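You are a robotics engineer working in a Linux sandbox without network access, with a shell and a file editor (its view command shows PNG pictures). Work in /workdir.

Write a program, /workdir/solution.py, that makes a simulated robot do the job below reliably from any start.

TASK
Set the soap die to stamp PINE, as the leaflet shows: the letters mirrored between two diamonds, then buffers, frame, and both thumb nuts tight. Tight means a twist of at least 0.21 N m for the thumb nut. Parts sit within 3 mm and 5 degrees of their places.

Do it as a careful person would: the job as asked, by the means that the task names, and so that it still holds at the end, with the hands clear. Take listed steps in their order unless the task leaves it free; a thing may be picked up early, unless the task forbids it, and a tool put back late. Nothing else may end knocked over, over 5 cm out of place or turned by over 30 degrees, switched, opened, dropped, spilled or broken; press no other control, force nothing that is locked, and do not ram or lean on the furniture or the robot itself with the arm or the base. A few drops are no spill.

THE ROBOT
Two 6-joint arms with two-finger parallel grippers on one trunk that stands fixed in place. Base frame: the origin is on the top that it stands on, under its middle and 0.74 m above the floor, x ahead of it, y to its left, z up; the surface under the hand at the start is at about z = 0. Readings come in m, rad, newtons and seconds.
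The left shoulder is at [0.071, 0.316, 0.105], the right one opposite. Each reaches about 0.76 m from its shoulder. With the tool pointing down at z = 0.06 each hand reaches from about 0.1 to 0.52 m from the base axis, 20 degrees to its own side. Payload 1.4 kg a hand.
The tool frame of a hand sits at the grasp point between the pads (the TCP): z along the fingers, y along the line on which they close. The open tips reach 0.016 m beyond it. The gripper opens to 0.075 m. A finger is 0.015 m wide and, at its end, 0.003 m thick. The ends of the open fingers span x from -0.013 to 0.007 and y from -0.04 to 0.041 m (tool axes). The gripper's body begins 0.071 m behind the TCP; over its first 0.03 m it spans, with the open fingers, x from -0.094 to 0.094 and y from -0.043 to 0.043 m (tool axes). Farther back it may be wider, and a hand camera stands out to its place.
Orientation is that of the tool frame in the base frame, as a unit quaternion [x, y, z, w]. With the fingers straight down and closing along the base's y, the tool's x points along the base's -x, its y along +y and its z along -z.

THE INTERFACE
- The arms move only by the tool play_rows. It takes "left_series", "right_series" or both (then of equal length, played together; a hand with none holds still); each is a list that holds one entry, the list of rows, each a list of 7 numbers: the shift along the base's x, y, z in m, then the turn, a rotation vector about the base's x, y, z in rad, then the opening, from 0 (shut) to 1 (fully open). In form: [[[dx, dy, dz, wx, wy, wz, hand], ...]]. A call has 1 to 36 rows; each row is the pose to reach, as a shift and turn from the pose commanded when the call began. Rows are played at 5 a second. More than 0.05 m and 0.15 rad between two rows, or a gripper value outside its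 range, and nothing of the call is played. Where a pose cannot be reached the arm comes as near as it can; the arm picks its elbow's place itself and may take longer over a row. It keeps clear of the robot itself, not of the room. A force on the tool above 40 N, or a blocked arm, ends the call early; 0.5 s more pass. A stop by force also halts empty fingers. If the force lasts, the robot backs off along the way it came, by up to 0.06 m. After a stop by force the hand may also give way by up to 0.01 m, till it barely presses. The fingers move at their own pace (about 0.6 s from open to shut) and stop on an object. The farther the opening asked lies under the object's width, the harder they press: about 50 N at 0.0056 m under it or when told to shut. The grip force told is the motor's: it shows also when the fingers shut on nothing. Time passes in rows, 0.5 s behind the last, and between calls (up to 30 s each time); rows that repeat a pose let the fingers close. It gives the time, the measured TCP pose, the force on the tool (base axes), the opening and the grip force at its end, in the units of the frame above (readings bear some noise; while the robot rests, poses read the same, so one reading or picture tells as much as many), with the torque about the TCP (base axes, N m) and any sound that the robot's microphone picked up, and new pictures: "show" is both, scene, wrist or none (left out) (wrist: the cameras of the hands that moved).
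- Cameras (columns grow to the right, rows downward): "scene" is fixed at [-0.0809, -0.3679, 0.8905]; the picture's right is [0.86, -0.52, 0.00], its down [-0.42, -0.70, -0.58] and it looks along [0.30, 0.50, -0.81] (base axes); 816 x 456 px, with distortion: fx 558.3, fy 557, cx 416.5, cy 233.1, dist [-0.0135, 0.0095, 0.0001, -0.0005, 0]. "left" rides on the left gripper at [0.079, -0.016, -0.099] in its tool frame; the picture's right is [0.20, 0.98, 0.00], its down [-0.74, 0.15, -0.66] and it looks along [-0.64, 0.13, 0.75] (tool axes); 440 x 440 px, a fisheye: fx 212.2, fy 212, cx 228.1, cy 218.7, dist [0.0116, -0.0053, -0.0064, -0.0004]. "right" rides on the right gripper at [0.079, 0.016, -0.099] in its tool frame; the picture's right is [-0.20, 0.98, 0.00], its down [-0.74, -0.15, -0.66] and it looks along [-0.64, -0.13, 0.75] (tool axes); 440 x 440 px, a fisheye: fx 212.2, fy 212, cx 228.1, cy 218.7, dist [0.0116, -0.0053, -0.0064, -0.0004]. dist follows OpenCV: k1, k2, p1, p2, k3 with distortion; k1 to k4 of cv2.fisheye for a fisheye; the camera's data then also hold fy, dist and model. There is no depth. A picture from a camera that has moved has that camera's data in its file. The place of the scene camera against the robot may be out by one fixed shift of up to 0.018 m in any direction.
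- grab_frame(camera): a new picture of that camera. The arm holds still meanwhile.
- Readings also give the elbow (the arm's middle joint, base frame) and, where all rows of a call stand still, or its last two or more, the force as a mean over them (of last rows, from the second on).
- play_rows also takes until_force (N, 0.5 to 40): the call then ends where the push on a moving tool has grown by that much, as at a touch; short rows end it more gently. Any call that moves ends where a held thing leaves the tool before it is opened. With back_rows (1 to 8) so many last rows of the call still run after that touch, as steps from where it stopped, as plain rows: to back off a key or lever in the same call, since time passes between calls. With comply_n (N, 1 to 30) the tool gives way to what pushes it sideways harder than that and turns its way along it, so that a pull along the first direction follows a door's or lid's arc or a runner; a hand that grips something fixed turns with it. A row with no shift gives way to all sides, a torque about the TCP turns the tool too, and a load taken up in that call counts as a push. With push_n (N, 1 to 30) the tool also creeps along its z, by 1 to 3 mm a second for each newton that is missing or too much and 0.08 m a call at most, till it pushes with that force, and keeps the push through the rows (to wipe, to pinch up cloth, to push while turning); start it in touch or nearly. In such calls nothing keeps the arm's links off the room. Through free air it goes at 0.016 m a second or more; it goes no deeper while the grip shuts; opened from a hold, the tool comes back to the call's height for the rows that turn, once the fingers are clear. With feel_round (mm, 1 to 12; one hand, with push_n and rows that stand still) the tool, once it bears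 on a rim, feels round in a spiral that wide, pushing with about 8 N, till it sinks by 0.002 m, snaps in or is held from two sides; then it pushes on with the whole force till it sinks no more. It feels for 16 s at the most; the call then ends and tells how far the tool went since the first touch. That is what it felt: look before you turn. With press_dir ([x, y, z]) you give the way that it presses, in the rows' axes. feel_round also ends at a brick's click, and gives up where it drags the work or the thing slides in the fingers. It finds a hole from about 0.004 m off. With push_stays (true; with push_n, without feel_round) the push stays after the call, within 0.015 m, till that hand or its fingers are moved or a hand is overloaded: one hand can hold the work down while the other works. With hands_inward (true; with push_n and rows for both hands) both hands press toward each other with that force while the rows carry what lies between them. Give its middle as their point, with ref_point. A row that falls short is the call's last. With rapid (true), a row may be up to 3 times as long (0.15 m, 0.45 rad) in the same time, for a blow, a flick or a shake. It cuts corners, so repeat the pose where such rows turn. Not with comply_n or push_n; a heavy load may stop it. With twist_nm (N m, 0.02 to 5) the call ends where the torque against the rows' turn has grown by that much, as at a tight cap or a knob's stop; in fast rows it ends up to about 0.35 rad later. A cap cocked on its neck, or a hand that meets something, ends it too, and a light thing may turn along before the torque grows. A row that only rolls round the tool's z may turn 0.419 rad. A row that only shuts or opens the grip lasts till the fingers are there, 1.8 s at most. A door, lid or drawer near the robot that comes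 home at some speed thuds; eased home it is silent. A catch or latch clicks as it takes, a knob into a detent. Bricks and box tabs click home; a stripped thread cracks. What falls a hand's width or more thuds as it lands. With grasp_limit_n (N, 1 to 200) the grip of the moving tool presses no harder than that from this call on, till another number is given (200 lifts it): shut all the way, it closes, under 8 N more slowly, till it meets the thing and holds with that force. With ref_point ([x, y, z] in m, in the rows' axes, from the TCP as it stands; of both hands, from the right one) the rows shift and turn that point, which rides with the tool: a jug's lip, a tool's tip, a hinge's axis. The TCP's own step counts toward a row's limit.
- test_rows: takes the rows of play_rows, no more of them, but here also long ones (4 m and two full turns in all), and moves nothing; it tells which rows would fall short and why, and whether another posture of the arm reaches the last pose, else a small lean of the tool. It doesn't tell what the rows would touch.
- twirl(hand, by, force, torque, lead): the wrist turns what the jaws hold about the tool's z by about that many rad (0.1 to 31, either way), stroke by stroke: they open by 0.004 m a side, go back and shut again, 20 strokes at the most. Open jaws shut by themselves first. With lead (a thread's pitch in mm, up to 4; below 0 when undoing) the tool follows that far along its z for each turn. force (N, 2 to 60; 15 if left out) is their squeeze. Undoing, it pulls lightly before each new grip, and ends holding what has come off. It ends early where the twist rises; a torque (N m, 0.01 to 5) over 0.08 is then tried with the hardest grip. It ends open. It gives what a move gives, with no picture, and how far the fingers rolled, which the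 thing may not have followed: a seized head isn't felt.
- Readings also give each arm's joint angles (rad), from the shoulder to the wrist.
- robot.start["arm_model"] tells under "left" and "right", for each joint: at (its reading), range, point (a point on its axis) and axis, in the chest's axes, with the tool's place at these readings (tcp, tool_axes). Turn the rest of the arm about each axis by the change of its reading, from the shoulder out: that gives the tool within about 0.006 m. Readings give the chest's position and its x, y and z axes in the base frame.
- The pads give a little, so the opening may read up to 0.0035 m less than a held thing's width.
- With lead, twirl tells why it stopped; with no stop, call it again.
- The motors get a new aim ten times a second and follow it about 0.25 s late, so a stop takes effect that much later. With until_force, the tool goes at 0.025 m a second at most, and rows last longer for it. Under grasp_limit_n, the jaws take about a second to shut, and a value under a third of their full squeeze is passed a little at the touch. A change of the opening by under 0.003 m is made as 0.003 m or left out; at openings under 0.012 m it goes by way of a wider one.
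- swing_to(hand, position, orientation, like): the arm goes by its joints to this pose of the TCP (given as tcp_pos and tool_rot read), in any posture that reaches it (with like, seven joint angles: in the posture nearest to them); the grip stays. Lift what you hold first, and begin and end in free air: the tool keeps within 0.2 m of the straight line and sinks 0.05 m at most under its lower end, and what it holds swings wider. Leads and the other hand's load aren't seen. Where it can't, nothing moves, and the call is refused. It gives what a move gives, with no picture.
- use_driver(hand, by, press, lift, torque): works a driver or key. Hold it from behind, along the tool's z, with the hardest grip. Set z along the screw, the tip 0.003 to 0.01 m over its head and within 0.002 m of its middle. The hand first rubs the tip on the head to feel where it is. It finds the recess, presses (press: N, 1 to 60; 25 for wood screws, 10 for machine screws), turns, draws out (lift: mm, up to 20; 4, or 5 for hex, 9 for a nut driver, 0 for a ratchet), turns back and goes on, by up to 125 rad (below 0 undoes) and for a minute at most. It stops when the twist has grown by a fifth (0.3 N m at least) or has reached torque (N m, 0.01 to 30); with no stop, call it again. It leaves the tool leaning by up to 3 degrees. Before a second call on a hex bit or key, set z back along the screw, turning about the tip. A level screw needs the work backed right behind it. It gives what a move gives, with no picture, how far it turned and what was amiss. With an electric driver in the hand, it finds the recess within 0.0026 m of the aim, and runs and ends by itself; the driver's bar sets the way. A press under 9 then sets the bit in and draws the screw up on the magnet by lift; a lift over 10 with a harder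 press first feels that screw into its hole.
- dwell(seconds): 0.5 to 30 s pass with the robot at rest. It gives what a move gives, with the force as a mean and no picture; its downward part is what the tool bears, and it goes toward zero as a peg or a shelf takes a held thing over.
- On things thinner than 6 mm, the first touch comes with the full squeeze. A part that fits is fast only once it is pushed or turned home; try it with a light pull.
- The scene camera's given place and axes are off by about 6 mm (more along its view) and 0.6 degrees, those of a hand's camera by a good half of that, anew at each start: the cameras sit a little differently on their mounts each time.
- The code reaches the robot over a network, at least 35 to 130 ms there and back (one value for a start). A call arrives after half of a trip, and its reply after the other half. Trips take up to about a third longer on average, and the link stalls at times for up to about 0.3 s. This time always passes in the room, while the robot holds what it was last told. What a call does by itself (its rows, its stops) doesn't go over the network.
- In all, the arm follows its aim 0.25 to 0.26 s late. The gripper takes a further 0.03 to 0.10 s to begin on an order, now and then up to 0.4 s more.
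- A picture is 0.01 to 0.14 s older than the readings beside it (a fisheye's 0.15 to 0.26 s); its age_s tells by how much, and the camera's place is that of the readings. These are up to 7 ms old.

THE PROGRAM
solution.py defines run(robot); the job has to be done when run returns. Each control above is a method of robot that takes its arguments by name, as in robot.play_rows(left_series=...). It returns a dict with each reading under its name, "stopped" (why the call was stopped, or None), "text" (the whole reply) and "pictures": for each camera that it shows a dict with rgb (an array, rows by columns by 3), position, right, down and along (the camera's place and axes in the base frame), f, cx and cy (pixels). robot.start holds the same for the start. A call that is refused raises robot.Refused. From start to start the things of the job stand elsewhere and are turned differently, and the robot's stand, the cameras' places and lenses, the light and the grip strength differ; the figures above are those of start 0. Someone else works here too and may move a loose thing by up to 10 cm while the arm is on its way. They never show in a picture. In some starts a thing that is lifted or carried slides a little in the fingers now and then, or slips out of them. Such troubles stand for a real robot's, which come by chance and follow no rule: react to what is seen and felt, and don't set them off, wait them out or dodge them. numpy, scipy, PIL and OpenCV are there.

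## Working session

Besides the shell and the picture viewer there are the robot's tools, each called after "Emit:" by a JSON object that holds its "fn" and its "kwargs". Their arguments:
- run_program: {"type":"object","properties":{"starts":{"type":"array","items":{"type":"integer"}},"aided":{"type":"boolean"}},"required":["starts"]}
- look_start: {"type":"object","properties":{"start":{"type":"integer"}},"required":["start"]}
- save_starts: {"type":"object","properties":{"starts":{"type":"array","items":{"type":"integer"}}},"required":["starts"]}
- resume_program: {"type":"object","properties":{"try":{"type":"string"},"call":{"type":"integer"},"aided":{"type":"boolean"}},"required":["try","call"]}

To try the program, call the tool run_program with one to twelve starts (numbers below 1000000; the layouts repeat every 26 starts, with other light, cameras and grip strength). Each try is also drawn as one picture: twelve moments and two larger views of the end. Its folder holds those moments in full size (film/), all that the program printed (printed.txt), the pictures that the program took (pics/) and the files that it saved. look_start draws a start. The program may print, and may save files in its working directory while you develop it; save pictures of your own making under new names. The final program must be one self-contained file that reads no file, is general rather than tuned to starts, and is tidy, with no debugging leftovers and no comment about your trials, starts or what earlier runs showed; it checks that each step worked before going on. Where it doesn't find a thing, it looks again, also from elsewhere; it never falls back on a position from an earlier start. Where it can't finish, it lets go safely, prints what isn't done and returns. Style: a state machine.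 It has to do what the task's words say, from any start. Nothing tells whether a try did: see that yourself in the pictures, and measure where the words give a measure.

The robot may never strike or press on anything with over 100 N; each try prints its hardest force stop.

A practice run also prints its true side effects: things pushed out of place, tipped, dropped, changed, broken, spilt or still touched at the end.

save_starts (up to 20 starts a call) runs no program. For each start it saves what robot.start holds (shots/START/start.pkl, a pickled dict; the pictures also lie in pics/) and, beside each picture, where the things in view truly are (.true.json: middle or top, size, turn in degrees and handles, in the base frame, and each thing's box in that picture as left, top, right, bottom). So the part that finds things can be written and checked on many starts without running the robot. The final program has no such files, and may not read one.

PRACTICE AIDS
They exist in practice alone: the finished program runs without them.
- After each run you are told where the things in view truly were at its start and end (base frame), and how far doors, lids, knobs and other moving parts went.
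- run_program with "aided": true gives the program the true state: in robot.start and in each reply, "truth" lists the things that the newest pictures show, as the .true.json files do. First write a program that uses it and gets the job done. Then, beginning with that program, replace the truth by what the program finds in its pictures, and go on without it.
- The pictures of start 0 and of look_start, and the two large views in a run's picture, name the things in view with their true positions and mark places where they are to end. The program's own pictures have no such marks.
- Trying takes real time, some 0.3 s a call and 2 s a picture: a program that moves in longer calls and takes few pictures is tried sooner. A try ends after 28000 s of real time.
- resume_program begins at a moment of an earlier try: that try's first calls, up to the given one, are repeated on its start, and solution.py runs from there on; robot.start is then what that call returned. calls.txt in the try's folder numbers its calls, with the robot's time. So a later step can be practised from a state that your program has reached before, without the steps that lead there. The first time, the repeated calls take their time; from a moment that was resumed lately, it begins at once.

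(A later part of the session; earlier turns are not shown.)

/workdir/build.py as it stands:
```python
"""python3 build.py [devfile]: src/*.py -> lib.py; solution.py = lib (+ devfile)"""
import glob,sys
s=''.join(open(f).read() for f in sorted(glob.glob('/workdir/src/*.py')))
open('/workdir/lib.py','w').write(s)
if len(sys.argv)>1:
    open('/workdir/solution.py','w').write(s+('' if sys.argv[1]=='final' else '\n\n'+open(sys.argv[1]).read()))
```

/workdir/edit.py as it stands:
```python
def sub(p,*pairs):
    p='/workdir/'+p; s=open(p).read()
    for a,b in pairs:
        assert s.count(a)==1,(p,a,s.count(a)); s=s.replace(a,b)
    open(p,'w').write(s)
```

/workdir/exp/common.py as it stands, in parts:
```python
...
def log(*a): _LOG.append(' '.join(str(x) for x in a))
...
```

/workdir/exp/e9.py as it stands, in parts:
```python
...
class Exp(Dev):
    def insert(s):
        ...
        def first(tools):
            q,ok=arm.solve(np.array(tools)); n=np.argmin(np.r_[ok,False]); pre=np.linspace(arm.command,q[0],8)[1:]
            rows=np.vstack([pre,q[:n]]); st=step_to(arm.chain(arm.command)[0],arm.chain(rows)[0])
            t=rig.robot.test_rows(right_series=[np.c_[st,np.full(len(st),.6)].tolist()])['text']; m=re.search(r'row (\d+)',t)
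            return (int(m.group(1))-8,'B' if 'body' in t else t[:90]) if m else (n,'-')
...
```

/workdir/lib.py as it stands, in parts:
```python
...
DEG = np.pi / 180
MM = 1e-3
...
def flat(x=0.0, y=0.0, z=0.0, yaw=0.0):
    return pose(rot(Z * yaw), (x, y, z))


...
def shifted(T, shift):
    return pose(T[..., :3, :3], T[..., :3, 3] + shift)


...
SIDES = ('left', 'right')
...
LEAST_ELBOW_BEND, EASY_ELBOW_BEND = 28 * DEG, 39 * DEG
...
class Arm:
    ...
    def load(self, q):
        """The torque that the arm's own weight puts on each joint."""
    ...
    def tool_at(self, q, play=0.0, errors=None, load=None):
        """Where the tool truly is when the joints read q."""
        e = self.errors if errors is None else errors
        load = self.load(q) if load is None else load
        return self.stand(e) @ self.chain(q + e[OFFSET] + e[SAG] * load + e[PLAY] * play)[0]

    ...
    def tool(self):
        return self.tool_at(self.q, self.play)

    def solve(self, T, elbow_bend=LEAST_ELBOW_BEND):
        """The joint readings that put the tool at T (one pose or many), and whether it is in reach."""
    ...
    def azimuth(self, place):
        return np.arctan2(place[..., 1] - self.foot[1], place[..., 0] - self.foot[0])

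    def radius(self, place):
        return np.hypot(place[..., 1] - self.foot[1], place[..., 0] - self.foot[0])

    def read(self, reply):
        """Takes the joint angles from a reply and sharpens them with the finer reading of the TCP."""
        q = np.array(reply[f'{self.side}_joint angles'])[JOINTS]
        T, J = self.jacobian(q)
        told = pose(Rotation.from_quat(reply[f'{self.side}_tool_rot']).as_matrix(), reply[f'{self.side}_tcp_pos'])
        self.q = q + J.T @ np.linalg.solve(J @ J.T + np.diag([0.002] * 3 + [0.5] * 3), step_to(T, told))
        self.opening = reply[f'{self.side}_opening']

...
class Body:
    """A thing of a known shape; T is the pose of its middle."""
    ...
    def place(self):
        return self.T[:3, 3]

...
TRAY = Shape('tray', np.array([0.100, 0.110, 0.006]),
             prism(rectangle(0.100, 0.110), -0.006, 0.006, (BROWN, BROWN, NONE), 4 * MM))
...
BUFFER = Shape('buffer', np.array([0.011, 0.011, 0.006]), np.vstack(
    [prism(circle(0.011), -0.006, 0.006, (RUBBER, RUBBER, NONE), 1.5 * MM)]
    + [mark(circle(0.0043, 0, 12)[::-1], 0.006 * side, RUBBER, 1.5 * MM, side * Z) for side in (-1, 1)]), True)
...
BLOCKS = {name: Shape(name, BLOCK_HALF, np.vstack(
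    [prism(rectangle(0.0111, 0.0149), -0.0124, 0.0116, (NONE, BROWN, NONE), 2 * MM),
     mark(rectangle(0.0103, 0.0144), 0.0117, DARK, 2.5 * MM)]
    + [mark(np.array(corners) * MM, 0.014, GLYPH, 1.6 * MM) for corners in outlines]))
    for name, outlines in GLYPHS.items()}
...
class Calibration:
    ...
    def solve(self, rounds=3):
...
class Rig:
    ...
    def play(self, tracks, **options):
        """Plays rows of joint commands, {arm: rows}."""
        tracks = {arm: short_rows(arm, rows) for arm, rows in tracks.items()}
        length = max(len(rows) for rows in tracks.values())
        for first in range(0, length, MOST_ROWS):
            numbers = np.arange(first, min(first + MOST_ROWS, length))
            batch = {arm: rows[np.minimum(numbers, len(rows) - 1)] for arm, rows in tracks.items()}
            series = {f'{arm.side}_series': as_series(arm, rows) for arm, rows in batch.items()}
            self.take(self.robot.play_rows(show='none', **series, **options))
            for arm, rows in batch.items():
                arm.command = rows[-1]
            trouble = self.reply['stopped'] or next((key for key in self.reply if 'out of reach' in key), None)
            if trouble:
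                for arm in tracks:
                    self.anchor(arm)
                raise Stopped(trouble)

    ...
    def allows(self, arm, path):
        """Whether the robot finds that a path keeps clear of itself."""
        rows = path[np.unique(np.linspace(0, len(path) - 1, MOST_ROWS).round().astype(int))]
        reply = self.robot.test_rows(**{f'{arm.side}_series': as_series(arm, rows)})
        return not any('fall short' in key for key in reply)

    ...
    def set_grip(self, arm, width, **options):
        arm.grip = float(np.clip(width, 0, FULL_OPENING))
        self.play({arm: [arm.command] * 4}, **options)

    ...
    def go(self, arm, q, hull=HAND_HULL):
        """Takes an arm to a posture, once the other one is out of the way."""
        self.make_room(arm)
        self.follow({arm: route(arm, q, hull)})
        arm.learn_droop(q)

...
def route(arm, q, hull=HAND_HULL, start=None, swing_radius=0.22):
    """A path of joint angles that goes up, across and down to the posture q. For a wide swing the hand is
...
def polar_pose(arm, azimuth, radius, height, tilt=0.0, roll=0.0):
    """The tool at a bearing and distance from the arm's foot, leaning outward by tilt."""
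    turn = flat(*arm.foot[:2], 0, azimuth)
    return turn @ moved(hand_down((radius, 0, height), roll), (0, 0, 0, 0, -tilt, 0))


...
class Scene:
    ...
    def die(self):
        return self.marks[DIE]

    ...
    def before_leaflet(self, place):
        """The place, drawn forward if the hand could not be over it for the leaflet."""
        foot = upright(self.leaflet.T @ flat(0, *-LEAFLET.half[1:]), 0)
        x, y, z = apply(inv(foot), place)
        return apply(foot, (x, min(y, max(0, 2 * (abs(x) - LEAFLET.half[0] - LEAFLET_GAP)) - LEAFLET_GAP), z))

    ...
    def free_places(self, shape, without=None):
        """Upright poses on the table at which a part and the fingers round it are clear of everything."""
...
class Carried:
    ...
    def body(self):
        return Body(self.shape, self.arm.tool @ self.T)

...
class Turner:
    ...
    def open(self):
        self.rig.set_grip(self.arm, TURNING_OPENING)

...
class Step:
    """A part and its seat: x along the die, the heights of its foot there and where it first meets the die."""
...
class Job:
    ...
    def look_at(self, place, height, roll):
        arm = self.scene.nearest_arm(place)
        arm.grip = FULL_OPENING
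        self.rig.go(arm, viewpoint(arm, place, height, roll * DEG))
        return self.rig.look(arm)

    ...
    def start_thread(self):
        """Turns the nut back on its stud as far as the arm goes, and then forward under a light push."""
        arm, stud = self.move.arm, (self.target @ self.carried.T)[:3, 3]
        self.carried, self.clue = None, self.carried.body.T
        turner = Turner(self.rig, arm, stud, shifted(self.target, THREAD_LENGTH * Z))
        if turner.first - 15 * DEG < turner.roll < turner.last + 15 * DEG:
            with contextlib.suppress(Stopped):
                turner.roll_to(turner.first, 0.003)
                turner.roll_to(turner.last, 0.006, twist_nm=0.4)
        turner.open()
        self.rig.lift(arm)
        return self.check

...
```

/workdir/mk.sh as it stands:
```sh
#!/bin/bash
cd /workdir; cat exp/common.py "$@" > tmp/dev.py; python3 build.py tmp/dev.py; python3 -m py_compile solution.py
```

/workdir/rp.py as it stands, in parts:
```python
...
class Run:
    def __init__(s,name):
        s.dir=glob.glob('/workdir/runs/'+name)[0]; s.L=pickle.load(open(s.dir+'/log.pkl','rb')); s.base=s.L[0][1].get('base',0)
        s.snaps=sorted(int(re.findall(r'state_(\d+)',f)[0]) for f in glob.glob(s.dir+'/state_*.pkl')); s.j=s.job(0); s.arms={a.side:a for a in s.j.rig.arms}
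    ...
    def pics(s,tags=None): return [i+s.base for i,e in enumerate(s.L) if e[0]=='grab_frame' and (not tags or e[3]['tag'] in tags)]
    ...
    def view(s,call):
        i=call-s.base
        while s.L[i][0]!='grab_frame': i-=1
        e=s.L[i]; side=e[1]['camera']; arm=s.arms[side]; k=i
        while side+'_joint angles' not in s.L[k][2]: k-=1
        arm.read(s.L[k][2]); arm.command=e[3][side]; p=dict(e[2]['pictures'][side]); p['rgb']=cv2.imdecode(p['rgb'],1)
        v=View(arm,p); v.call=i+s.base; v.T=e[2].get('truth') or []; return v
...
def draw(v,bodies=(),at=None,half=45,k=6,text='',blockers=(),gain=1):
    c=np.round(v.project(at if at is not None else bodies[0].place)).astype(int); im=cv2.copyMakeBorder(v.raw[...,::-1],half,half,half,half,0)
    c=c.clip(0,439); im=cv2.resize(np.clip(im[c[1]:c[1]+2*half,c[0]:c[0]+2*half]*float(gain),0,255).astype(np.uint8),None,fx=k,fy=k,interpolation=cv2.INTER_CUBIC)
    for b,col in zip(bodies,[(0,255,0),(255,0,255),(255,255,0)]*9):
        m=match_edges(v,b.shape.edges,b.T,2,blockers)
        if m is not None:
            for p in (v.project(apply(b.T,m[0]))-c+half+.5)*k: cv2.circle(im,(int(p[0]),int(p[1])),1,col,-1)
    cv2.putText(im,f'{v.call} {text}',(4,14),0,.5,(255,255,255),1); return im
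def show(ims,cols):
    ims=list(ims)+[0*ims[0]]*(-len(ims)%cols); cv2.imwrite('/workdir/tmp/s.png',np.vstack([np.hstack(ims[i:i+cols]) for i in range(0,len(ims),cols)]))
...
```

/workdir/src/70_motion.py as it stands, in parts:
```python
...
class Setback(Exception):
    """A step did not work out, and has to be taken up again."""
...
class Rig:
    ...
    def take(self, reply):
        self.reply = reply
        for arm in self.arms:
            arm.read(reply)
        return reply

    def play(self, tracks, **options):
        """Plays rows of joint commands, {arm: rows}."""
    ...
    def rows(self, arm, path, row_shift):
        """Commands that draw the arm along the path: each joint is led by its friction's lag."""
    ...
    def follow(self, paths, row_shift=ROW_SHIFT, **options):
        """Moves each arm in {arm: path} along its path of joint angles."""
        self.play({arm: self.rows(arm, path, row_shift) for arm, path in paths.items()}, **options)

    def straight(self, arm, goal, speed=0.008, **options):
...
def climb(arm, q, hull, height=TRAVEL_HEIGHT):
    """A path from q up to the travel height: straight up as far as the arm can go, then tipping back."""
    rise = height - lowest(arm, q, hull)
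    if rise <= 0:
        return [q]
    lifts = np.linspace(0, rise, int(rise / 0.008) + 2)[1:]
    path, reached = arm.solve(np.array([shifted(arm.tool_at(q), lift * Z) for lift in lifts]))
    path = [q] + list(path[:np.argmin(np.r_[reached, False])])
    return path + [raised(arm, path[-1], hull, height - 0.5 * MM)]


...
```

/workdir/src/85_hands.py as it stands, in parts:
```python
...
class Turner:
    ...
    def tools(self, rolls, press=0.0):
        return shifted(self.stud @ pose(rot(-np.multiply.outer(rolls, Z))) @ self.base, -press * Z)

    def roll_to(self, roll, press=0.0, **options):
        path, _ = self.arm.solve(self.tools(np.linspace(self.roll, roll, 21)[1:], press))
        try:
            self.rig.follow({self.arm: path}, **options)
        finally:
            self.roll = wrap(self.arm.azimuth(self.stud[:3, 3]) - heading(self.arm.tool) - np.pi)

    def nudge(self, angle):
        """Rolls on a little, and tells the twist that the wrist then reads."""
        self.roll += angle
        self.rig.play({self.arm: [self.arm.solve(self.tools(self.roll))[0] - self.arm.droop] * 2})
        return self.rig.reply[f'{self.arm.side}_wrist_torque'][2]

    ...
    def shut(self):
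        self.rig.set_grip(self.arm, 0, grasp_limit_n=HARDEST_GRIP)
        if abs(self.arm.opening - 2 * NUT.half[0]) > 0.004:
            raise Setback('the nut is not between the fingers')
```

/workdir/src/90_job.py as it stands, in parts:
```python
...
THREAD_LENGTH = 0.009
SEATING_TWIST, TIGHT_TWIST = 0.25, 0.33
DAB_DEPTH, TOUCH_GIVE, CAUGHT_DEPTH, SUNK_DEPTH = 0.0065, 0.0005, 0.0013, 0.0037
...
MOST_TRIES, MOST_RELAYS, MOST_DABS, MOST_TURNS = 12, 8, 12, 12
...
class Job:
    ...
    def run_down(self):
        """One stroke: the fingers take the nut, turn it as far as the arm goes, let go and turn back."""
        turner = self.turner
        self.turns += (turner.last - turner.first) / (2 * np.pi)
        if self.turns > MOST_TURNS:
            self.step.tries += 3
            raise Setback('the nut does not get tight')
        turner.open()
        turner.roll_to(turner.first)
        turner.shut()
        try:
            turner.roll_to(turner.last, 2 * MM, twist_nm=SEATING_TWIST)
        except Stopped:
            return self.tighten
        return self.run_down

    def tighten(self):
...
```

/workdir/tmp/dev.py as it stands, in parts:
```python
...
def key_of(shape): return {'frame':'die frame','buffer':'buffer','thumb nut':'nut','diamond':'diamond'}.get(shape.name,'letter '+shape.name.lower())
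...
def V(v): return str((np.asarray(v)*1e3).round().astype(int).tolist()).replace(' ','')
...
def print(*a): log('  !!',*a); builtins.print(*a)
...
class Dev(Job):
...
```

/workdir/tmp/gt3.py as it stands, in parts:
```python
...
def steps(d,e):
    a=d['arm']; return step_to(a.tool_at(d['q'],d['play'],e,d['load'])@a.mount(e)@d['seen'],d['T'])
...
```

```bash
cd /workdir && cat > tmp/g7.py <<'EOF'
from rp import *
import sys
r=Run(sys.argv[1]); a,b=int(sys.argv[2]),int(sys.argv[3]); side=sys.argv[4]; arm=r.arms[side]; last=None
for c in range(a,b):
    e=r.L[c]; rep=e[2]
    if side+'_joint angles' not in rep: continue
    arm.read(rep); T=arm.tool
    ts=[t for t in rep.get('truth') or [] if 'nut' in t['name']]
    t=min(ts,key=lambda t:np.linalg.norm(np.array(t['centre'])-T[:3,3])) if ts else None
    s=(round(arm.q[5]/DEG/20),t and t['centre'][2],t and t['yaw'])
    if s!=last: print(c,e[3]['tag'][:7],'j6 %.0f'%(arm.q[5]/DEG),(T[:3,3]*1e3).round(1),'op',rep[side+'_opening'],'F',rep[side+'_ft_force'],rep[side+'_wrist_torque'][2],t and (t['centre'],t['tilt'],t['yaw']),(rep.get('stopped') or '')[:30])
    last=s
EOF
./py tmp/g7.py 025_start25 364 387 right; ./py tmp/g7.py 025_start25 454 565 right | head -48
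```

```text
364 insert j6 -26 [ 321.1 -147.    75.8] op 0.0288 F [1.8, 1.0, 0.1] -0.03 ([0.32, -0.148, 0.061], 1, 0.0) 
365 insert j6 -26 [ 318.9 -147.6   76.1] op 0.0288 F [-0.7, -1.0, -0.7] 0.0 ([0.319, -0.149, 0.062], 1, 0.0) 
366 insert j6 -26 [ 320.7 -148.1   67.4] op 0.0288 F [2.3, 1.4, 1.9] 0.05 ([0.32, -0.15, 0.053], 0, 0.0) 
382 start_t j6 -96 [ 320.8 -147.4   67.6] op 0.0283 F [-1.5, 0.4, 0.3] -0.15 ([0.32, -0.15, 0.053], 0, 3.0) 
383 start_t j6 97 [ 321.3 -148.3   66.3] op 0.0281 F [-0.8, -2.3, 0.0] 0.08 ([0.32, -0.15, 0.052], 0, 154.0) 
454 reach_n j6 -97 [ 322.1 -147.9   63.6] op 0.0461 F [0.9, 1.1, -0.4] 0.0 ([0.32, -0.15, 0.052], 0, 154.0) 
457 run_dow j6 -97 [ 321.2 -147.8   60.6] op 0.0283 F [0.2, 0.3, -0.5] -0.02 ([0.32, -0.15, 0.052], 0, 153.0) 
458 run_dow j6 96 [ 321.3 -147.4   59.8] op 0.0281 F [-1.3, -0.8, 0.2] 0.03 ([0.32, -0.15, 0.052], 0, -57.0) 
459 run_dow j6 96 [ 321.4 -147.3   59.8] op 0.0462 F [-1.0, -0.8, -0.8] 0.03 ([0.32, -0.15, 0.051], 0, -57.0) 
460 run_dow j6 -97 [ 322.  -146.3   61. ] op 0.0462 F [-1.4, -0.5, -0.4] -0.05 ([0.32, -0.15, 0.051], 0, -57.0) 
462 run_dow j6 97 [ 321.8 -149.1   60.3] op 0.0281 F [-1.0, -0.7, -1.6] 0.01 ([0.32, -0.15, 0.051], 0, 92.0) 
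464 run_dow j6 -98 [ 322.4 -145.4   62.8] op 0.0461 F [1.6, 0.5, -0.2] 0.0 ([0.32, -0.15, 0.051], 0, 92.0) 
466 run_dow j6 96 [ 321.8 -148.5   61.7] op 0.0281 F [1.4, -1.1, 1.9] 0.04 ([0.32, -0.15, 0.05], 0, -118.0) 
468 run_dow j6 -98 [ 323.1 -145.8   62.3] op 0.0461 F [0.2, 0.9, 0.0] 0.04 ([0.32, -0.15, 0.05], 0, -118.0) 
470 run_dow j6 96 [ 321.8 -148.9   60.8] op 0.0281 F [-1.0, -0.2, 0.4] -0.08 ([0.32, -0.15, 0.049], 0, 33.0) stopped in row 36 (right hand)
473 tighten j6 25 [ 322.7 -148.1   61.1] op 0.0462 F [1.3, 0.1, 0.1] 0.01 ([0.32, -0.15, 0.049], 0, 33.0) 
476 tighten j6 30 [ 323.9 -147.    60.8] op 0.0462 F [2.9, 1.2, 0.2] 0.05 ([0.32, -0.15, 0.049], 0, 33.0) 
480 tighten j6 35 [ 322.4 -147.8   59.7] op 0.0283 F [2.6, 0.5, 0.5] 0.05 ([0.32, -0.15, 0.049], 0, 32.0) 
481 tighten j6 37 [ 322.6 -147.9   59.7] op 0.0283 F [2.2, 0.4, 0.9] 0.09 ([0.32, -0.15, 0.049], 0, 30.0) 
482 tighten j6 39 [ 322.4 -148.2   59.7] op 0.0283 F [1.5, 1.5, -0.5] 0.05 ([0.32, -0.15, 0.049], 0, 28.0) 
483 tighten j6 40 [ 322.5 -148.1   59.7] op 0.0283 F [1.1, 0.7, -0.7] 0.04 ([0.32, -0.15, 0.049], 0, 26.0) 
484 tighten j6 42 [ 322.5 -148.    59.6] op 0.0283 F [1.5, -0.7, 0.8] 0.03 ([0.32, -0.15, 0.049], 0, 25.0) 
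485 tighten j6 44 [ 322.6 -148.1   59.7] op 0.0283 F [1.1, 0.7, -0.7] 0.05 ([0.32, -0.15, 0.049], 0, 22.0) 
486 tighten j6 46 [ 322.5 -148.2   59.7] op 0.0283 F [3.3, 0.2, 0.3] 0.04 ([0.32, -0.15, 0.049], 0, 20.0) 
487 tighten j6 48 [ 322.4 -148.2   59.7] op 0.0283 F [2.3, -0.1, 0.3] 0.06 ([0.32, -0.15, 0.049], 0, 19.0) 
488 tighten j6 50 [ 322.4 -148.2   59.7] op 0.0283 F [2.1, -0.2, 1.1] 0.03 ([0.32, -0.15, 0.049], 0, 17.0) 
489 tighten j6 52 [ 322.4 -148.2   59.6] op 0.0283 F [3.0, 1.1, 1.1] 0.06 ([0.32, -0.15, 0.049], 0, 15.0) 
490 tighten j6 53 [ 322.4 -148.3   59.6] op 0.0283 F [1.7, -0.2, 0.6] 0.05 ([0.32, -0.15, 0.049], 0, 13.0) 
491 tighten j6 55 [ 322.4 -148.3   59.6] op 0.0283 F [2.7, 2.3, 1.2] 0.04 ([0.32, -0.15, 0.049], 0, 11.0) 
492 tighten j6 57 [ 322.4 -148.4   59.6] op 0.0283 F [2.5, 1.0, 0.7] 0.08 ([0.32, -0.15, 0.049], 0, 9.0) 
493 tighten j6 59 [ 322.4 -148.4   59.6] op 0.0283 F [1.8, 0.9, 0.9] 0.06 ([0.32, -0.15, 0.049], 0, 7.0) 
494 tighten j6 61 [ 322.3 -148.4   59.7] op 0.0283 F [2.2, 0.4, 0.4] 0.07 ([0.32, -0.15, 0.049], 0, 5.0) 
495 tighten j6 63 [ 322.3 -148.6   59.6] op 0.0283 F [2.6, 0.7, 0.0] 0.09 ([0.32, -0.15, 0.049], 0, 3.0) 
496 tighten j6 65 [ 322.3 -148.7   59.7] op 0.0283 F [2.3, 1.7, 0.5] 0.05 ([0.32, -0.15, 0.049], 0, 1.0) 
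497 tighten j6 67 [ 322.3 -148.7   59.7] op 0.0283 F [1.8, 0.9, -0.4] 0.05 ([0.32, -0.15, 0.049], 0, -1.0) 
498 tighten j6 68 [ 322.1 -148.6   59.7] op 0.0281 F [0.5, -0.9, 0.3] 0.03 ([0.32, -0.15, 0.049], 0, -3.0) 
499 tighten j6 70 [ 322.2 -148.7   59.6] op 0.0281 F [2.8, 0.5, 1.2] 0.07 ([0.32, -0.15, 0.049], 0, -5.0) 
501 run_dow j6 -98 [ 321.4 -145.7   61.5] op 0.0462 F [0.5, 1.1, -0.9] -0.01 ([0.32, -0.15, 0.049], 0, -5.0) 
503 run_dow j6 96 [ 322.  -149.6   60. ] op 0.0283 F [0.5, -0.4, 0.7] -0.01 ([0.32, -0.15, 0.048], 0, 147.0) 
505 run_dow j6 -98 [ 321.2 -145.4   62.1] op 0.0463 F [0.2, 0.4, 0.6] 0.03 ([0.32, -0.15, 0.048], 0, 147.0) 
507 run_dow j6 96 [ 321.7 -148.8   60.8] op 0.0281 F [0.4, -0.3, 1.5] 0.03 ([0.32, -0.15, 0.048], 0, -61.0) 
509 run_dow j6 -98 [ 321.4 -145.2   61.2] op 0.0462 F [-0.7, -1.1, 0.3] 0.0 ([0.32, -0.15, 0.048], 0, -61.0) 
511 run_dow j6 96 [ 321.7 -149.4   60.3] op 0.0281 F [-1.0, -0.5, -0.3] -0.02 ([0.32, -0.15, 0.047], 0, 90.0) 
513 run_dow j6 -98 [ 321.4 -146.7   61.5] op 0.0461 F [-0.7, 0.3, -0.1] 0.03 ([0.32, -0.15, 0.047], 0, 90.0) 
515 run_dow j6 96 [ 321.4 -148.7   60.2] op 0.028 F [-0.1, -0.5, -0.1] 0.02 ([0.32, -0.15, 0.046], 0, -119.0) 
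517 run_dow j6 -98 [ 321.7 -145.8   61.6] op 0.0461 F [0.0, 0.5, -0.7] -0.04 ([0.32, -0.15, 0.046], 0, -119.0) 
519 run_dow j6 96 [ 322.  -149.3   60.7] op 0.028 F [-2.1, -0.7, 0.4] 0.01 ([0.32, -0.15, 0.046], 0, 32.0) 
521 run_dow j6 -97 [ 321.9 -145.8   61.3] op 0.0461 F [1.7, 1.6, -0.1] -0.03 ([0.32, -0.15, 0.046], 0, 32.0) 
523 run_dow j6 95 [ 321.7 -148.3   60.4] op 0.0287 F [-0.2, -1.7, 1.5] 0.26 ([0.32, -0.15, 0.046], 0, -6.0) 
525 run_dow j6 -98 [ 321.4 -146.5   61.4] op 0.0456 F [0.6, 1.1, 0.3] -0.01 ([0.32, -0.15, 0.046], 0, -6.0) 
527 run_dow j6 94 [ 321.9 -149.2   60.2] op 0.0288 F [-1.0, -0.7, 0.0] 0.32 ([0.32, -0.15, 0.046], 0, -9.0) 
529 run_dow j6 -98 [ 321.7 -146.4   61.5] op 0.0458 F [0.4, 0.1, 0.6] 0.0 ([0.32, -0.15, 0.046], 0, -9.0) 
531 run_dow j6 94 [ 322.4 -149.5   60.1] op 0.0288 F [2.3, -1.5, 1.7] 0.44 ([0.32, -0.15, 0.046], 0, -11.0) 
```

```bash
cd /workdir && cat > tmp/g8.py <<'EOF'
from rp import *
import collections
for d in sorted(glob.glob('runs/02[45]_*')):
    L=pickle.load(open(d+'/log.pkl','rb')); out=[]; prev=None
    for c,e in enumerate(L):
        if e[0]=='play_rows' and e[1].get('twist_nm')==.25:
            rep=e[2]; side=max(SIDES,key=lambda s:-abs(rep[s+'_opening']-.0285))
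            ts=[t for t in rep.get('truth') or [] if 'nut' in t['name']]
            t=min(ts,key=lambda t:np.linalg.norm(np.array(t['centre'])-rep[side+'_tcp_pos'])) if ts else None
            row=re.findall(r'row (\d+)',rep['stopped'] or '')
            tq=rep[side+'_wrist_torque'][2]; z=t['centre'][2]*1e3 if t else 0
            if row: out.append(f"S{row[0]}:{tq*100:.0f}@{z:.0f}")
            elif tq>.12: out.append(f"n:{tq*100:.0f}@{z:.0f}")
    print(d[5:].replace('start',''),' '.join(out[:14]),len(out))
print([e[2]['stopped'] for e in L if e[2].get('stopped')][:2])
EOF
./py tmp/g8.py
```

```text
024_0 S29:-4@49 S31:-6@47 S4:-6@47 S27:-10@46 S30:-7@46 n:52@46 n:48@46 n:46@45 S31:4@45 S32:-4@48 S12:-6@48 S27:-10@47 S8:-7@46 n:43@46 15
024_1 S15:-6@46 S28:-18@46 2
024_10 S14:-4@46 n:28@46 n:25@46 n:16@46 S12:0@46 5
024_11 S30:-3@47 S30:-6@46 n:56@46 n:57@45 S7:-6@45 S15:-8@52 S25:-8@51 S26:-10@49 S29:-6@48 S8:-6@46 S15:-15@46 11
024_12 n:41@46 S5:-8@46 S34:-6@47 n:31@46 n:44@46 n:47@46 S36:5@45 7
024_15 S11:-5@52 S11:-4@52 S5:-5@52 S4:-4@51 S32:-5@51 S4:-5@50 S21:-10@46 S7:-4@52 S29:-1@50 S3:-10@48 S26:-6@46 S30:-21@46 12
024_19 S34:-9@51 S9:-8@48 S34:-7@47 S36:-2@46 S14:-9@46 S4:-5@52 S9:-8@52 S32:-6@51 S27:-5@49 S4:-3@49 S28:-8@48 S29:-7@47 S5:-7@47 S31:-6@46 18
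024_23 S20:-6@52 S25:-7@50 S22:-6@46 S28:-7@50 S12:-14@46 5
024_3 S32:-9@51 n:57@46 S7:-8@46 S34:-9@49 S31:-8@46 S8:-8@46 6
024_6 S4:-6@52 S31:-5@51 S33:-2@49 S29:-11@48 S28:-6@46 S29:-16@46 S3:-4@52 S27:-9@51 S4:-7@50 S29:-6@48 S3:-5@47 S27:-4@46 12
024_7 S14:-11@46 S36:-4@46 n:32@46 S4:-8@46 4
024_9 S13:-5@52 S24:-6@46 S3:-4@52 S28:-6@52 S7:-9@51 S35:-2@50 S31:-9@50 S31:-6@48 S31:-8@47 S10:-5@47 S13:-11@47 S4:-5@47 S30:-8@46 S11:-35@46 14
025_1 S28:-5@46 n:23@46 S4:2@46 3
025_13 S31:-7@52 S34:-6@51 S32:-11@50 S34:-9@48 S30:-8@48 S28:-6@47 S33:-10@46 n:54@46 S29:-7@46 S32:-4@46 n:52@46 n:52@46 n:26@46 n:23@45 18
025_14 S26:-7@49 S36:-5@47 S35:-7@46 n:30@46 S4:-8@46 S23:-3@51 S7:-5@50 S26:-2@49 S34:-9@48 S31:-6@47 S6:-6@47 S34:-6@46 n:40@46 S4:-63@46 14
025_16 n:24@46 n:31@46 S5:-6@46 S15:-5@46 4
025_17 S35:2@46 S34:1@46 S28:-6@46 S13:-20@46 4
025_20 S27:-7@52 S32:-9@51 S35:-3@50 S8:-10@50 S28:-4@48 S36:-1@47 S10:-9@46 S5:-19@46 S36:-7@47 S9:-12@46 10
025_21 S28:1@50 S29:-5@49 S27:-5@48 S6:-9@48 n:25@46 n:22@46 S33:0@45 n:56@46 n:43@46 n:22@45 S28:-3@45 11
025_22 S34:0@47 S31:-6@46 S5:-11@46 n:48@46 n:40@46 n:56@46 n:49@45 n:43@45 n:34@45 n:27@45 n:20@45 S4:-8@45 12
025_24 S9:-5@52 S24:-4@51 S3:-7@51 S28:-9@51 S3:-7@50 S28:-7@49 S27:-5@48 S26:-6@48 S3:-7@47 S8:-7@46 S8:-12@46 S30:-7@51 S6:-8@51 S29:-10@50 26
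025_25 S36:-8@49 n:26@46 n:32@46 n:44@46 n:51@45 n:53@45 n:59@45 n:60@45 n:46@45 n:41@45 n:37@45 n:32@45 S18:2@45 n:41@46 15
025_4 S29:-8@50 n:21@46 S4:-19@46 S12:-8@51 S33:-5@48 S4:-8@48 S31:-4@47 S29:-5@47 n:42@46 S12:-3@46 10
025_5  0
[]
```

```bash
cd /workdir && cat > tmp/ed.py <<'EOF'
from edit import sub
sub('src/70_motion.py',
("    path, reached = arm.solve(np.array([shifted(arm.tool_at(q), lift * Z) for lift in lifts]))",
 "    path, reached = arm.solve(shifted(arm.tool_at(q)[None].repeat(len(lifts), 0), np.outer(lifts, Z)), EASY_ELBOW_BEND)"),
("""        \"\"\"Moves each arm in {arm: path} along its path of joint angles.\"\"\"
        self.play({arm: self.rows(arm, path, row_shift) for arm, path in paths.items()}, **options)
""","""        \"\"\"Moves each arm in {arm: path} along its path of joint angles. Near full stretch an arm arrives late.\"\"\"
        stretched = any(np.min(np.vstack([arm.q, path])[:, 2]) < EASY_ELBOW_BEND - 2 * DEG for arm, path in paths.items())
        self.play({arm: self.rows(arm, path, row_shift) for arm, path in paths.items()}, **options)
        if stretched:
            self.take(self.robot.dwell(seconds=0.6))
"""))
sub('src/85_hands.py',
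("""    def nudge(self, angle):
        \"\"\"Rolls on a little, and tells the twist that the wrist then reads.\"\"\"
        self.roll += angle
        self.rig.play({self.arm: [self.arm.solve(self.tools(self.roll))[0] - self.arm.droop] * 2})
""","""    def nudge(self, angle, press=0.0):
        \"\"\"Rolls on a little, and tells the twist that the wrist then reads.\"\"\"
        self.roll = min(self.roll + angle, self.last)
        self.rig.play({self.arm: [self.arm.solve(self.tools(self.roll, press))[0] - self.arm.droop] * 2})
"""))
sub('src/90_job.py',
("SEATING_TWIST, TIGHT_TWIST = 0.25, 0.33","SEATING_TWIST, TIGHT_TWIST = 0.18, 0.33"),
("""        \"\"\"One stroke: the fingers take the nut, turn it as far as the arm goes, let go and turn back.\"\"\"
        turner = self.turner
        self.turns += (turner.last - turner.first) / (2 * np.pi)
        if self.turns > MOST_TURNS:
            self.step.tries += 3
            raise Setback('the nut does not get tight')
        turner.open()
        turner.roll_to(turner.first)
        turner.shut()
        try:
            turner.roll_to(turner.last, 2 * MM, twist_nm=SEATING_TWIST)
        except Stopped:
            return self.tighten
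        return self.run_down
""","""        \"\"\"One stroke: the fingers take the nut and turn it bit by bit, till the twist rises or the arm is at its end.\"\"\"
        turner = self.turner
        self.turns += (turner.last - turner.first) / (2 * np.pi)
        if self.turns > MOST_TURNS:
            self.step.tries += 3
            raise Setback('the nut does not get tight')
        turner.open()
        turner.roll_to(turner.first)
        turner.shut()
        while turner.roll < turner.last:
            if turner.nudge(16 * DEG, 2 * MM) > SEATING_TWIST:
                return self.tighten
        return self.run_down
"""))
EOF
./py tmp/ed.py && python3 build.py; cat > tmp/g9.py <<'EOF'
from rp import *
r=Run('025_start20'); ims=[]
sc=r.j.scene
P=r.pics(['reach','grasp'])
for c in P[1:12:2]:
    v=r.view(c); b=min([b for b in sc.loose if b.shape in BLOCKS.values()],key=lambda b:np.linalg.norm(b.place-v.tool[:3,3]))
    ims.append(draw(v,[],at=b.place,half=60,k=3.4))
show(ims,3)
EOF
./py tmp/g9.py
```

```text
(no output)
```

View /workdir/tmp/s.png

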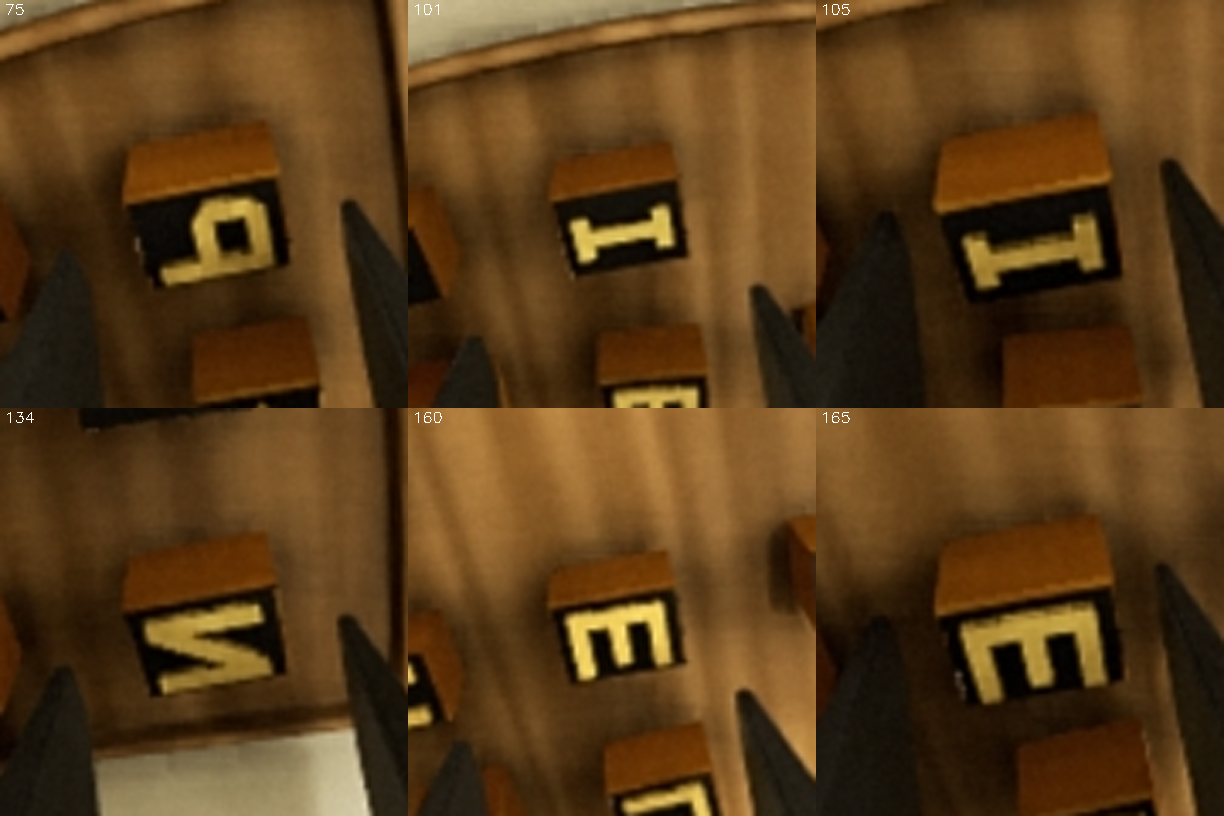

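```bash
cd /workdir && cat > tmp/g9.py <<'EOF'
from rp import *
r=Run('025_start20'); v=r.view(464)
for t in v.T:
    if 'nut' in t['name'] or 'letter p' in t['name']: print(t)
EOF
./py tmp/g9.py; grep -B3 -A8 "left the tool\|slipped" runs/024_start9/log.txt | cut -c1-160; cat exp/e20.py | head -30
```

```text
{'name': 'letter p type block', 'centre': [0.32, -0.289, 0.026], 'size': [0.022, 0.03, 0.028], 'yaw': -90.0, 'tilt': 0, 'foot_top_z': [0.012, 0.041]}
{'name': 'thumb nut', 'centre': [0.32, -0.15, 0.052], 'size': [0.03, 0.03, 0.015], 'yaw': -143.0, 'tilt': 0, 'foot_top_z': [0.045, 0.06]}
{'name': 'thumb nut', 'centre': [0.243, -0.286, 0.015], 'size': [0.03, 0.03, 0.015], 'yaw': 15.0, 'tilt': 90, 'foot_top_z': [-0.006, 0.036]}
109 182s P in pock check 0.73/106 off 0.9 -0.4 0.0 0.2 -0.6 0.4 [([320, 111, 26], -90.0, 0)]
111 182s I in pock plan left final cost 1.3 lean -0 x 0 [312,404,19]->[321,136,26] j6 -90 -49
116 190s I in pock reach -0.7 0.5 0.1 0.2 0.1 0.2 0.80/92 moved 2.6 -1.9 0.1 0.1 -0.1 -0.4
  !! I in pocket 4: stopped in row 6 (left hand): the held thing left the tool; the commanded pose is now the measured one
120 194s I in pock grasp FAILED 0.83/92 off 0.1 -0.3 0.2 0.0 -0.0 0.3
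122 197s I in pock recover 
124 202s I in pock search ['[311,402,19]']
126 202s I in pock plan left final cost 1.3 lean -0 x 0 [311,402,19]->[321,136,26] j6 -90 -49
132 213s I in pock reach 0.1 -0.7 0.4 -0.2 -0.0 -0.1 0.85/92 moved 1.6 -0.8 0.2 0.2 -0.1 -0.3
135 217s I in pock grasp held -0.2 0.0 0.2 0.0 0.2 0.0 0.86/92 open 0.0293 F 60.2
     held 136 -0.1 0.0 0.3 0.1 0.4 -0.1 0.86/80 | slid -0.6 0.1 1.1 0.1 0.9 -0.1 0.88/77 px 0.3  tz -1 tilt 0
     held 138 0.1 0.1 0.2 -0.1 0.7 0.1 0.86/80 | slid 0.2 0.1 0.4 -0.0 1.7 0.1 0.87/79 px 0.4  tz 0 tilt 0
def run(robot):
    rig=Rig(robot); arm=rig.arms[1]; rig.park(rig.arms); out=[]
    for roll in (-100,100,-100):
        rig.go(arm,posture(arm,polar_pose(arm,-15*DEG,.25,.12,0,roll*DEG))); builtins.print(roll,(arm.q/DEG).round())
    rig.go(arm,posture(arm,polar_pose(arm,-15*DEG,.24,.1)))
    for r in (.08,.10,.12,.14,.16,.19):
        for tilt,side in ((30,0),(15,0),(0,0),(-15,0),(-30,0),(-45,0),(0,30),(0,-30),(-25,30),(-25,-30)):
            for roll in (-100,-75,-50,-25,0,25,50,75,100):
                T=flat(*arm.foot[:2],0,-15*DEG)@moved(moved(hand_down((r,0,.022),roll*DEG),(0,0,0,0,-tilt*DEG,0)),(0,0,0,side*DEG,0,0))
                q,ok=arm.solve(T)
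                res=None
                if ok:
                    path=route(arm,q); rows=path[np.unique(np.linspace(0,len(path)-1,36).round().astype(int))]
                    rep=robot.test_rows(right_series=as_series(arm,rows)); res=next((str(v) for k,v in rep.items() if 'fall short' in k),'')
                out.append((r,tilt,side,roll,q,res))
    pickle.dump(out,open('map.pkl','wb'))
```

```bash
cd /workdir && cat > exp/e21.py <<'EOF'
class Exp(Dev):
    """drops parts on purpose, for pictures of how they come to lie"""
    def take_stock(s):
        nxt=Dev.take_stock(s); s.rng=np.random.default_rng(int(abs(s.scene.marks[TRAY].place[0])*1e5)); s.drops=[]
        s.steps=s.steps[:6]+[Step(n,BLOCKS[n],0,.012,.02) for n in 'LTH']+s.steps[6:7]+s.steps[9:11]; s.to_tighten=[]
        return nxt
    def carry(s):
        arm=s.carried.arm; k=s.steps.index(s.step); rng=s.rng; sc=s.scene
        free=sc.free_places(BUFFER)[:,:3,3]; free=free[(np.abs(arm.radius(free)-.28)<.08)&(np.abs(arm.azimuth(free))<1.2)&(np.abs(free[:,1])<.62)]
        spot=free[rng.integers(len(free))] if k in(0,1,2,3,9,10,11) else sc.die.place+np.r_[rng.normal(0,(.012,.04)),0] if k in(4,5) else sc.marks[TRAY].place+np.r_[rng.normal(0,.04,2),0]
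        for _ in range(30):
            q,ok=arm.solve(polar_pose(arm,arm.azimuth(spot),arm.radius(spot),.1,rng.uniform(0,55)*DEG,rng.uniform(-80,80)*DEG),EASY_ELBOW_BEND)
            if ok and s.rig.allows(arm,route(arm,q,s.carried.hull)): s.rig.go(arm,q,s.carried.hull); break
        s.rig.set_grip(arm,.075); s.rig.robot.dwell(seconds=1); at=s.carried.body.place; s.carried=None
        s.look_at(sc.before_leaflet(at),.17,0)
        ts=[t for t in s.rec.truth if key_of(s.step.shape) in t['name']]
        if ts:
            t=min(ts,key=lambda t:np.linalg.norm(np.array(t['centre'])-at)); p=np.array(t['centre']); calls=[s.rec.n]
            for h,roll in ((.13,-60),(.13,60),(.088,-45),(.088,45)):
                s.look_at(sc.before_leaflet(p+np.r_[rng.normal(0,.02 if h>.1 else .004,2),0]),h,roll); calls.append(s.rec.n)
            log('DROP',s.step.shape.name.replace(' ','_'),V(at),V(p),t['tilt'],t['yaw'],str(calls).replace(' ',''))
            sc.clutter.append(Body(s.step.shape,flat(*p)))
        s.step.body=Body(s.step.shape,flat(1,1,0)); s.clue=None; s.examined=False
        return s.choose
EOF
./mk.sh exp/dev.py exp/e21.py
```

```text
(no output)
```

Emit:
{"fn": "run_program", "kwargs": {"starts": [27,30,35,44,50], "aided": true}}

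```text
start 27: the program ran to its end; ended at 689 s after 372 calls; force stops 0; side effects: none; picture: runs/026_start27/film.png
truly, at the start (base frame, m): letter n type block middle [0.196, 0.075, 0.019], turned -99.0 degrees; diamond type block middle [0.185, 0.02, 0.019], turned -104.0 degrees; letter p type block middle [0.173, -0.035, 0.019], turned 76.0 degrees; letter e type block middle [0.246, 0.007, 0.019], turned -106.0 degrees; letter i type block middle [0.234, -0.048, 0.019], turned -101.0 degrees; diamond type block middle [0.295, -0.061, 0.019], turned -98.0 degrees; die frame middle [0.237, -0.646, 0.017], turned -100.0 degrees; rubber buffer middle [0.002, -0.502, 0.014], turned -65.0 degrees; rubber buffer middle [0.026, -0.553, 0.014], turned -65.0 degrees; thumb nut middle [0.05, -0.603, 0.016], turned -65.0 degrees; thumb nut middle [0.074, -0.654, 0.016], turned -65.0 degrees; soap die leaflet middle [0.474, -0.398, 0.133], turned -101.0 degrees; tall cup middle [0.57, 0.25, 0.048], turned -90.0 degrees; letter h type block middle [0.306, -0.006, 0.019], turned -105.0 degrees; letter t type block middle [0.318, 0.049, 0.019], turned 79.0 degrees; type tray middle [0.246, 0.007, 0.006], turned -102.0 degrees
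truly, at the end (base frame, m): 
Not done: tightening the left thumb nut, tightening the right thumb nut.

start 30: the program ran to its end; ended at 258 s after 151 calls; force stops 0; side effects: die e is still touched; picture: runs/026_start30/film.png
truly, at the start (base frame, m): letter n type block middle [0.19, 0.527, 0.019], turned -95.0 degrees; diamond type block middle [0.182, 0.472, 0.019], turned -100.0 degrees; letter p type block middle [0.175, 0.416, 0.019], turned 80.0 degrees; letter e type block middle [0.244, 0.463, 0.019], turned -102.0 degrees; letter i type block middle [0.236, 0.408, 0.019], turned -97.0 degrees; diamond type block middle [0.298, 0.4, 0.019], turned -94.0 degrees; die frame middle [0.415, -0.173, 0.017], turned -125.0 degrees; rubber buffer middle [0.123, -0.017, 0.014], turned -111.0 degrees; rubber buffer middle [0.147, -0.076, 0.014], turned -86.0 degrees; thumb nut middle [0.151, -0.131, 0.016], turned -86.0 degrees; thumb nut middle [0.153, -0.221, 0.012], turned 15.0 degrees; letter l type block middle [0.251, 0.519, 0.019], turned -96.0 degrees; type tray middle [0.244, 0.463, 0.006], turned -98.0 degrees; frame rest middle [0.415, -0.173, 0.007], turned -125.0 degrees; letter t type block middle [0.313, 0.511, 0.019], turned 83.0 degrees; letter h type block middle [0.305, 0.455, 0.019], turned -101.0 degrees
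truly, at the end (base frame, m): letter n type block middle [0.248, 0.121, 0.011], turned 93.0 degrees; diamond type block middle [0.182, 0.472, 0.019], turned -100.0 degrees; letter p type block middle [0.148, 0.062, 0.011], turned 91.0 degrees; letter e type block middle [0.245, 0.463, 0.08], turned -102.0 degrees; letter i type block middle [0.222, 0.012, 0.014], turned 57.0 degrees; diamond type block middle [0.298, 0.4, 0.019], turned -94.0 degrees; die frame middle [0.415, -0.173, 0.017], turned -125.0 degrees; rubber buffer middle [0.123, -0.017, 0.014], turned -111.0 degrees; rubber buffer middle [0.147, -0.076, 0.014], turned -86.0 degrees; thumb nut middle [0.151, -0.131, 0.016], turned -86.0 degrees; thumb nut middle [0.153, -0.221, 0.012], turned 15.0 degrees; type tray middle [0.244, 0.463, 0.006], turned -98.0 degrees; letter l type block middle [0.251, 0.519, 0.019], turned -96.0 degrees; letter h type block middle [0.305, 0.455, 0.019], turned -101.0 degrees; letter t type block middle [0.313, 0.511, 0.019], turned 83.0 degrees; frame rest middle [0.415, -0.173, 0.007], turned -125.0 degrees
CRASH

start 35: the program ran to its end; ended at 757 s after 411 calls; force stops 0; side effects: die nut1 on the floor; picture: runs/026_start35/film.png
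truly, at the start (base frame, m): letter n type block middle [0.233, 0.503, 0.019], turned -78.0 degrees; diamond type block middle [0.242, 0.448, 0.019], turned -83.0 degrees; letter p type block middle [0.251, 0.392, 0.019], turned 97.0 degrees; letter e type block middle [0.303, 0.458, 0.019], turned -85.0 degrees; letter i type block middle [0.312, 0.403, 0.019], turned -80.0 degrees; diamond type block middle [0.374, 0.413, 0.019], turned -77.0 degrees; die frame middle [0.345, -0.223, 0.017], turned -107.0 degrees; rubber buffer middle [0.118, 0.019, 0.014], turned -52.0 degrees; rubber buffer middle [0.152, -0.026, 0.014], turned -52.0 degrees; thumb nut middle [0.179, -0.088, 0.016], turned -14.0 degrees; thumb nut middle [0.215, -0.127, 0.017], turned -160.0 degrees; frame rest middle [0.345, -0.223, 0.007], turned -107.0 degrees; letter l type block middle [0.294, 0.513, 0.019], turned -79.0 degrees; type tray middle [0.303, 0.458, 0.006], turned -81.0 degrees; letter t type block middle [0.355, 0.523, 0.019], turned 100.0 degrees; letter h type block middle [0.364, 0.468, 0.019], turned -84.0 degrees
truly, at the end (base frame, m): 
left buffer: stopped in row 18 (left hand): the held thing left the tool; the commanded pose is now the measured one
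Not done: tightening the left thumb nut, tightening the right thumb nut.

start 44: the program ran to its end; ended at 825 s after 427 calls; force stops 0; side effects: die e on the floor; picture: runs/026_start44/film.png
truly, at the start (base frame, m): letter n type block middle [0.321, 0.22, 0.019], turned -85.0 degrees; diamond type block middle [0.323, 0.164, 0.019], turned -90.0 degrees; letter p type block middle [0.324, 0.108, 0.019], turned 90.0 degrees; letter e type block middle [0.385, 0.166, 0.019], turned -92.0 degrees; letter i type block middle [0.386, 0.11, 0.019], turned -87.0 degrees; diamond type block middle [0.448, 0.111, 0.019], turned -84.0 degrees; die frame middle [0.307, -0.511, 0.017], turned -81.0 degrees; rubber buffer middle [0.162, -0.376, 0.014], turned -10.0 degrees; rubber buffer middle [0.167, -0.457, 0.014], turned -75.0 degrees; thumb nut middle [0.181, -0.511, 0.016], turned -75.0 degrees; thumb nut middle [0.208, -0.595, 0.012], turned 90.0 degrees; letter l type block middle [0.383, 0.221, 0.019], turned -86.0 degrees; letter t type block middle [0.445, 0.223, 0.019], turned 93.0 degrees; letter h type block middle [0.446, 0.167, 0.019], turned -91.0 degrees; type tray middle [0.385, 0.166, 0.006], turned -88.0 degrees; frame rest middle [0.307, -0.511, 0.007], turned -81.0 degrees
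truly, at the end (base frame, m): 
T: the fingers do not get round the part
H: the fingers do not get round the part
H: the fingers do not get round the part
Not done: tightening the left thumb nut, tightening the right thumb nut.

start 50: the program ran to its end; ended at 715 s after 405 calls; force stops 0; side effects: none; picture: runs/026_start50/film.png
truly, at the start (base frame, m): letter n type block middle [0.19, 0.476, 0.019], turned -67.0 degrees; diamond type block middle [0.209, 0.423, 0.019], turned -72.0 degrees; letter p type block middle [0.228, 0.371, 0.019], turned 108.0 degrees; letter e type block middle [0.267, 0.445, 0.019], turned -74.0 degrees; letter i type block middle [0.287, 0.392, 0.019], turned -69.0 degrees; diamond type block middle [0.345, 0.413, 0.019], turned -66.0 degrees; die frame middle [0.372, -0.195, 0.017], turned -101.0 degrees; rubber buffer middle [0.26, -0.063, 0.014], turned -90.0 degrees; rubber buffer middle [0.26, -0.119, 0.014], turned -90.0 degrees; thumb nut middle [0.245, -0.211, 0.016], turned 71.0 degrees; thumb nut middle [0.182, -0.157, 0.008], turned 77.0 degrees; frame rest middle [0.372, -0.195, 0.007], turned -101.0 degrees; letter l type block middle [0.248, 0.497, 0.019], turned -68.0 degrees; letter t type block middle [0.306, 0.519, 0.019], turned 111.0 degrees; type tray middle [0.267, 0.445, 0.006], turned -70.0 degrees; letter h type block middle [0.326, 0.466, 0.019], turned -73.0 degrees
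truly, at the end (base frame, m): letter n type block middle [0.166, -0.051, 0.015], turned 158.0 degrees; diamond type block middle [0.405, 0.154, 0.015], turned -145.0 degrees; letter p type block middle [0.194, -0.093, 0.011], turned -20.0 degrees; letter e type block middle [0.246, 0.045, 0.015], turned -33.0 degrees; letter i type block middle [0.401, 0.363, 0.015], turned 153.0 degrees; diamond type block middle [0.313, 0.198, 0.031], turned 104.0 degrees; die frame middle [0.372, -0.195, 0.017], turned -101.0 degrees; rubber buffer middle [0.156, 0.15, 0.01], turned -46.0 degrees; rubber buffer middle [0.261, -0.12, 0.014], turned -91.0 degrees; thumb nut middle [0.495, -0.51, 0.008], turned 78.0 degrees; thumb nut middle [0.185, 0.004, 0.015], turned 162.0 degrees; letter l type block middle [0.221, 0.47, 0.019], turned 5.0 degrees; type tray middle [0.267, 0.444, 0.006], turned -70.0 degrees; letter t type block middle [0.315, 0.461, 0.02], turned 100.0 degrees; letter h type block middle [0.355, 0.41, 0.02], turned -110.0 degrees; frame rest middle [0.372, -0.195, 0.007], turned -101.0 degrees
H: the part is not where it was
H: the fingers do not get round the part
Not done: tightening the left thumb nut, tightening the right thumb nut.
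```

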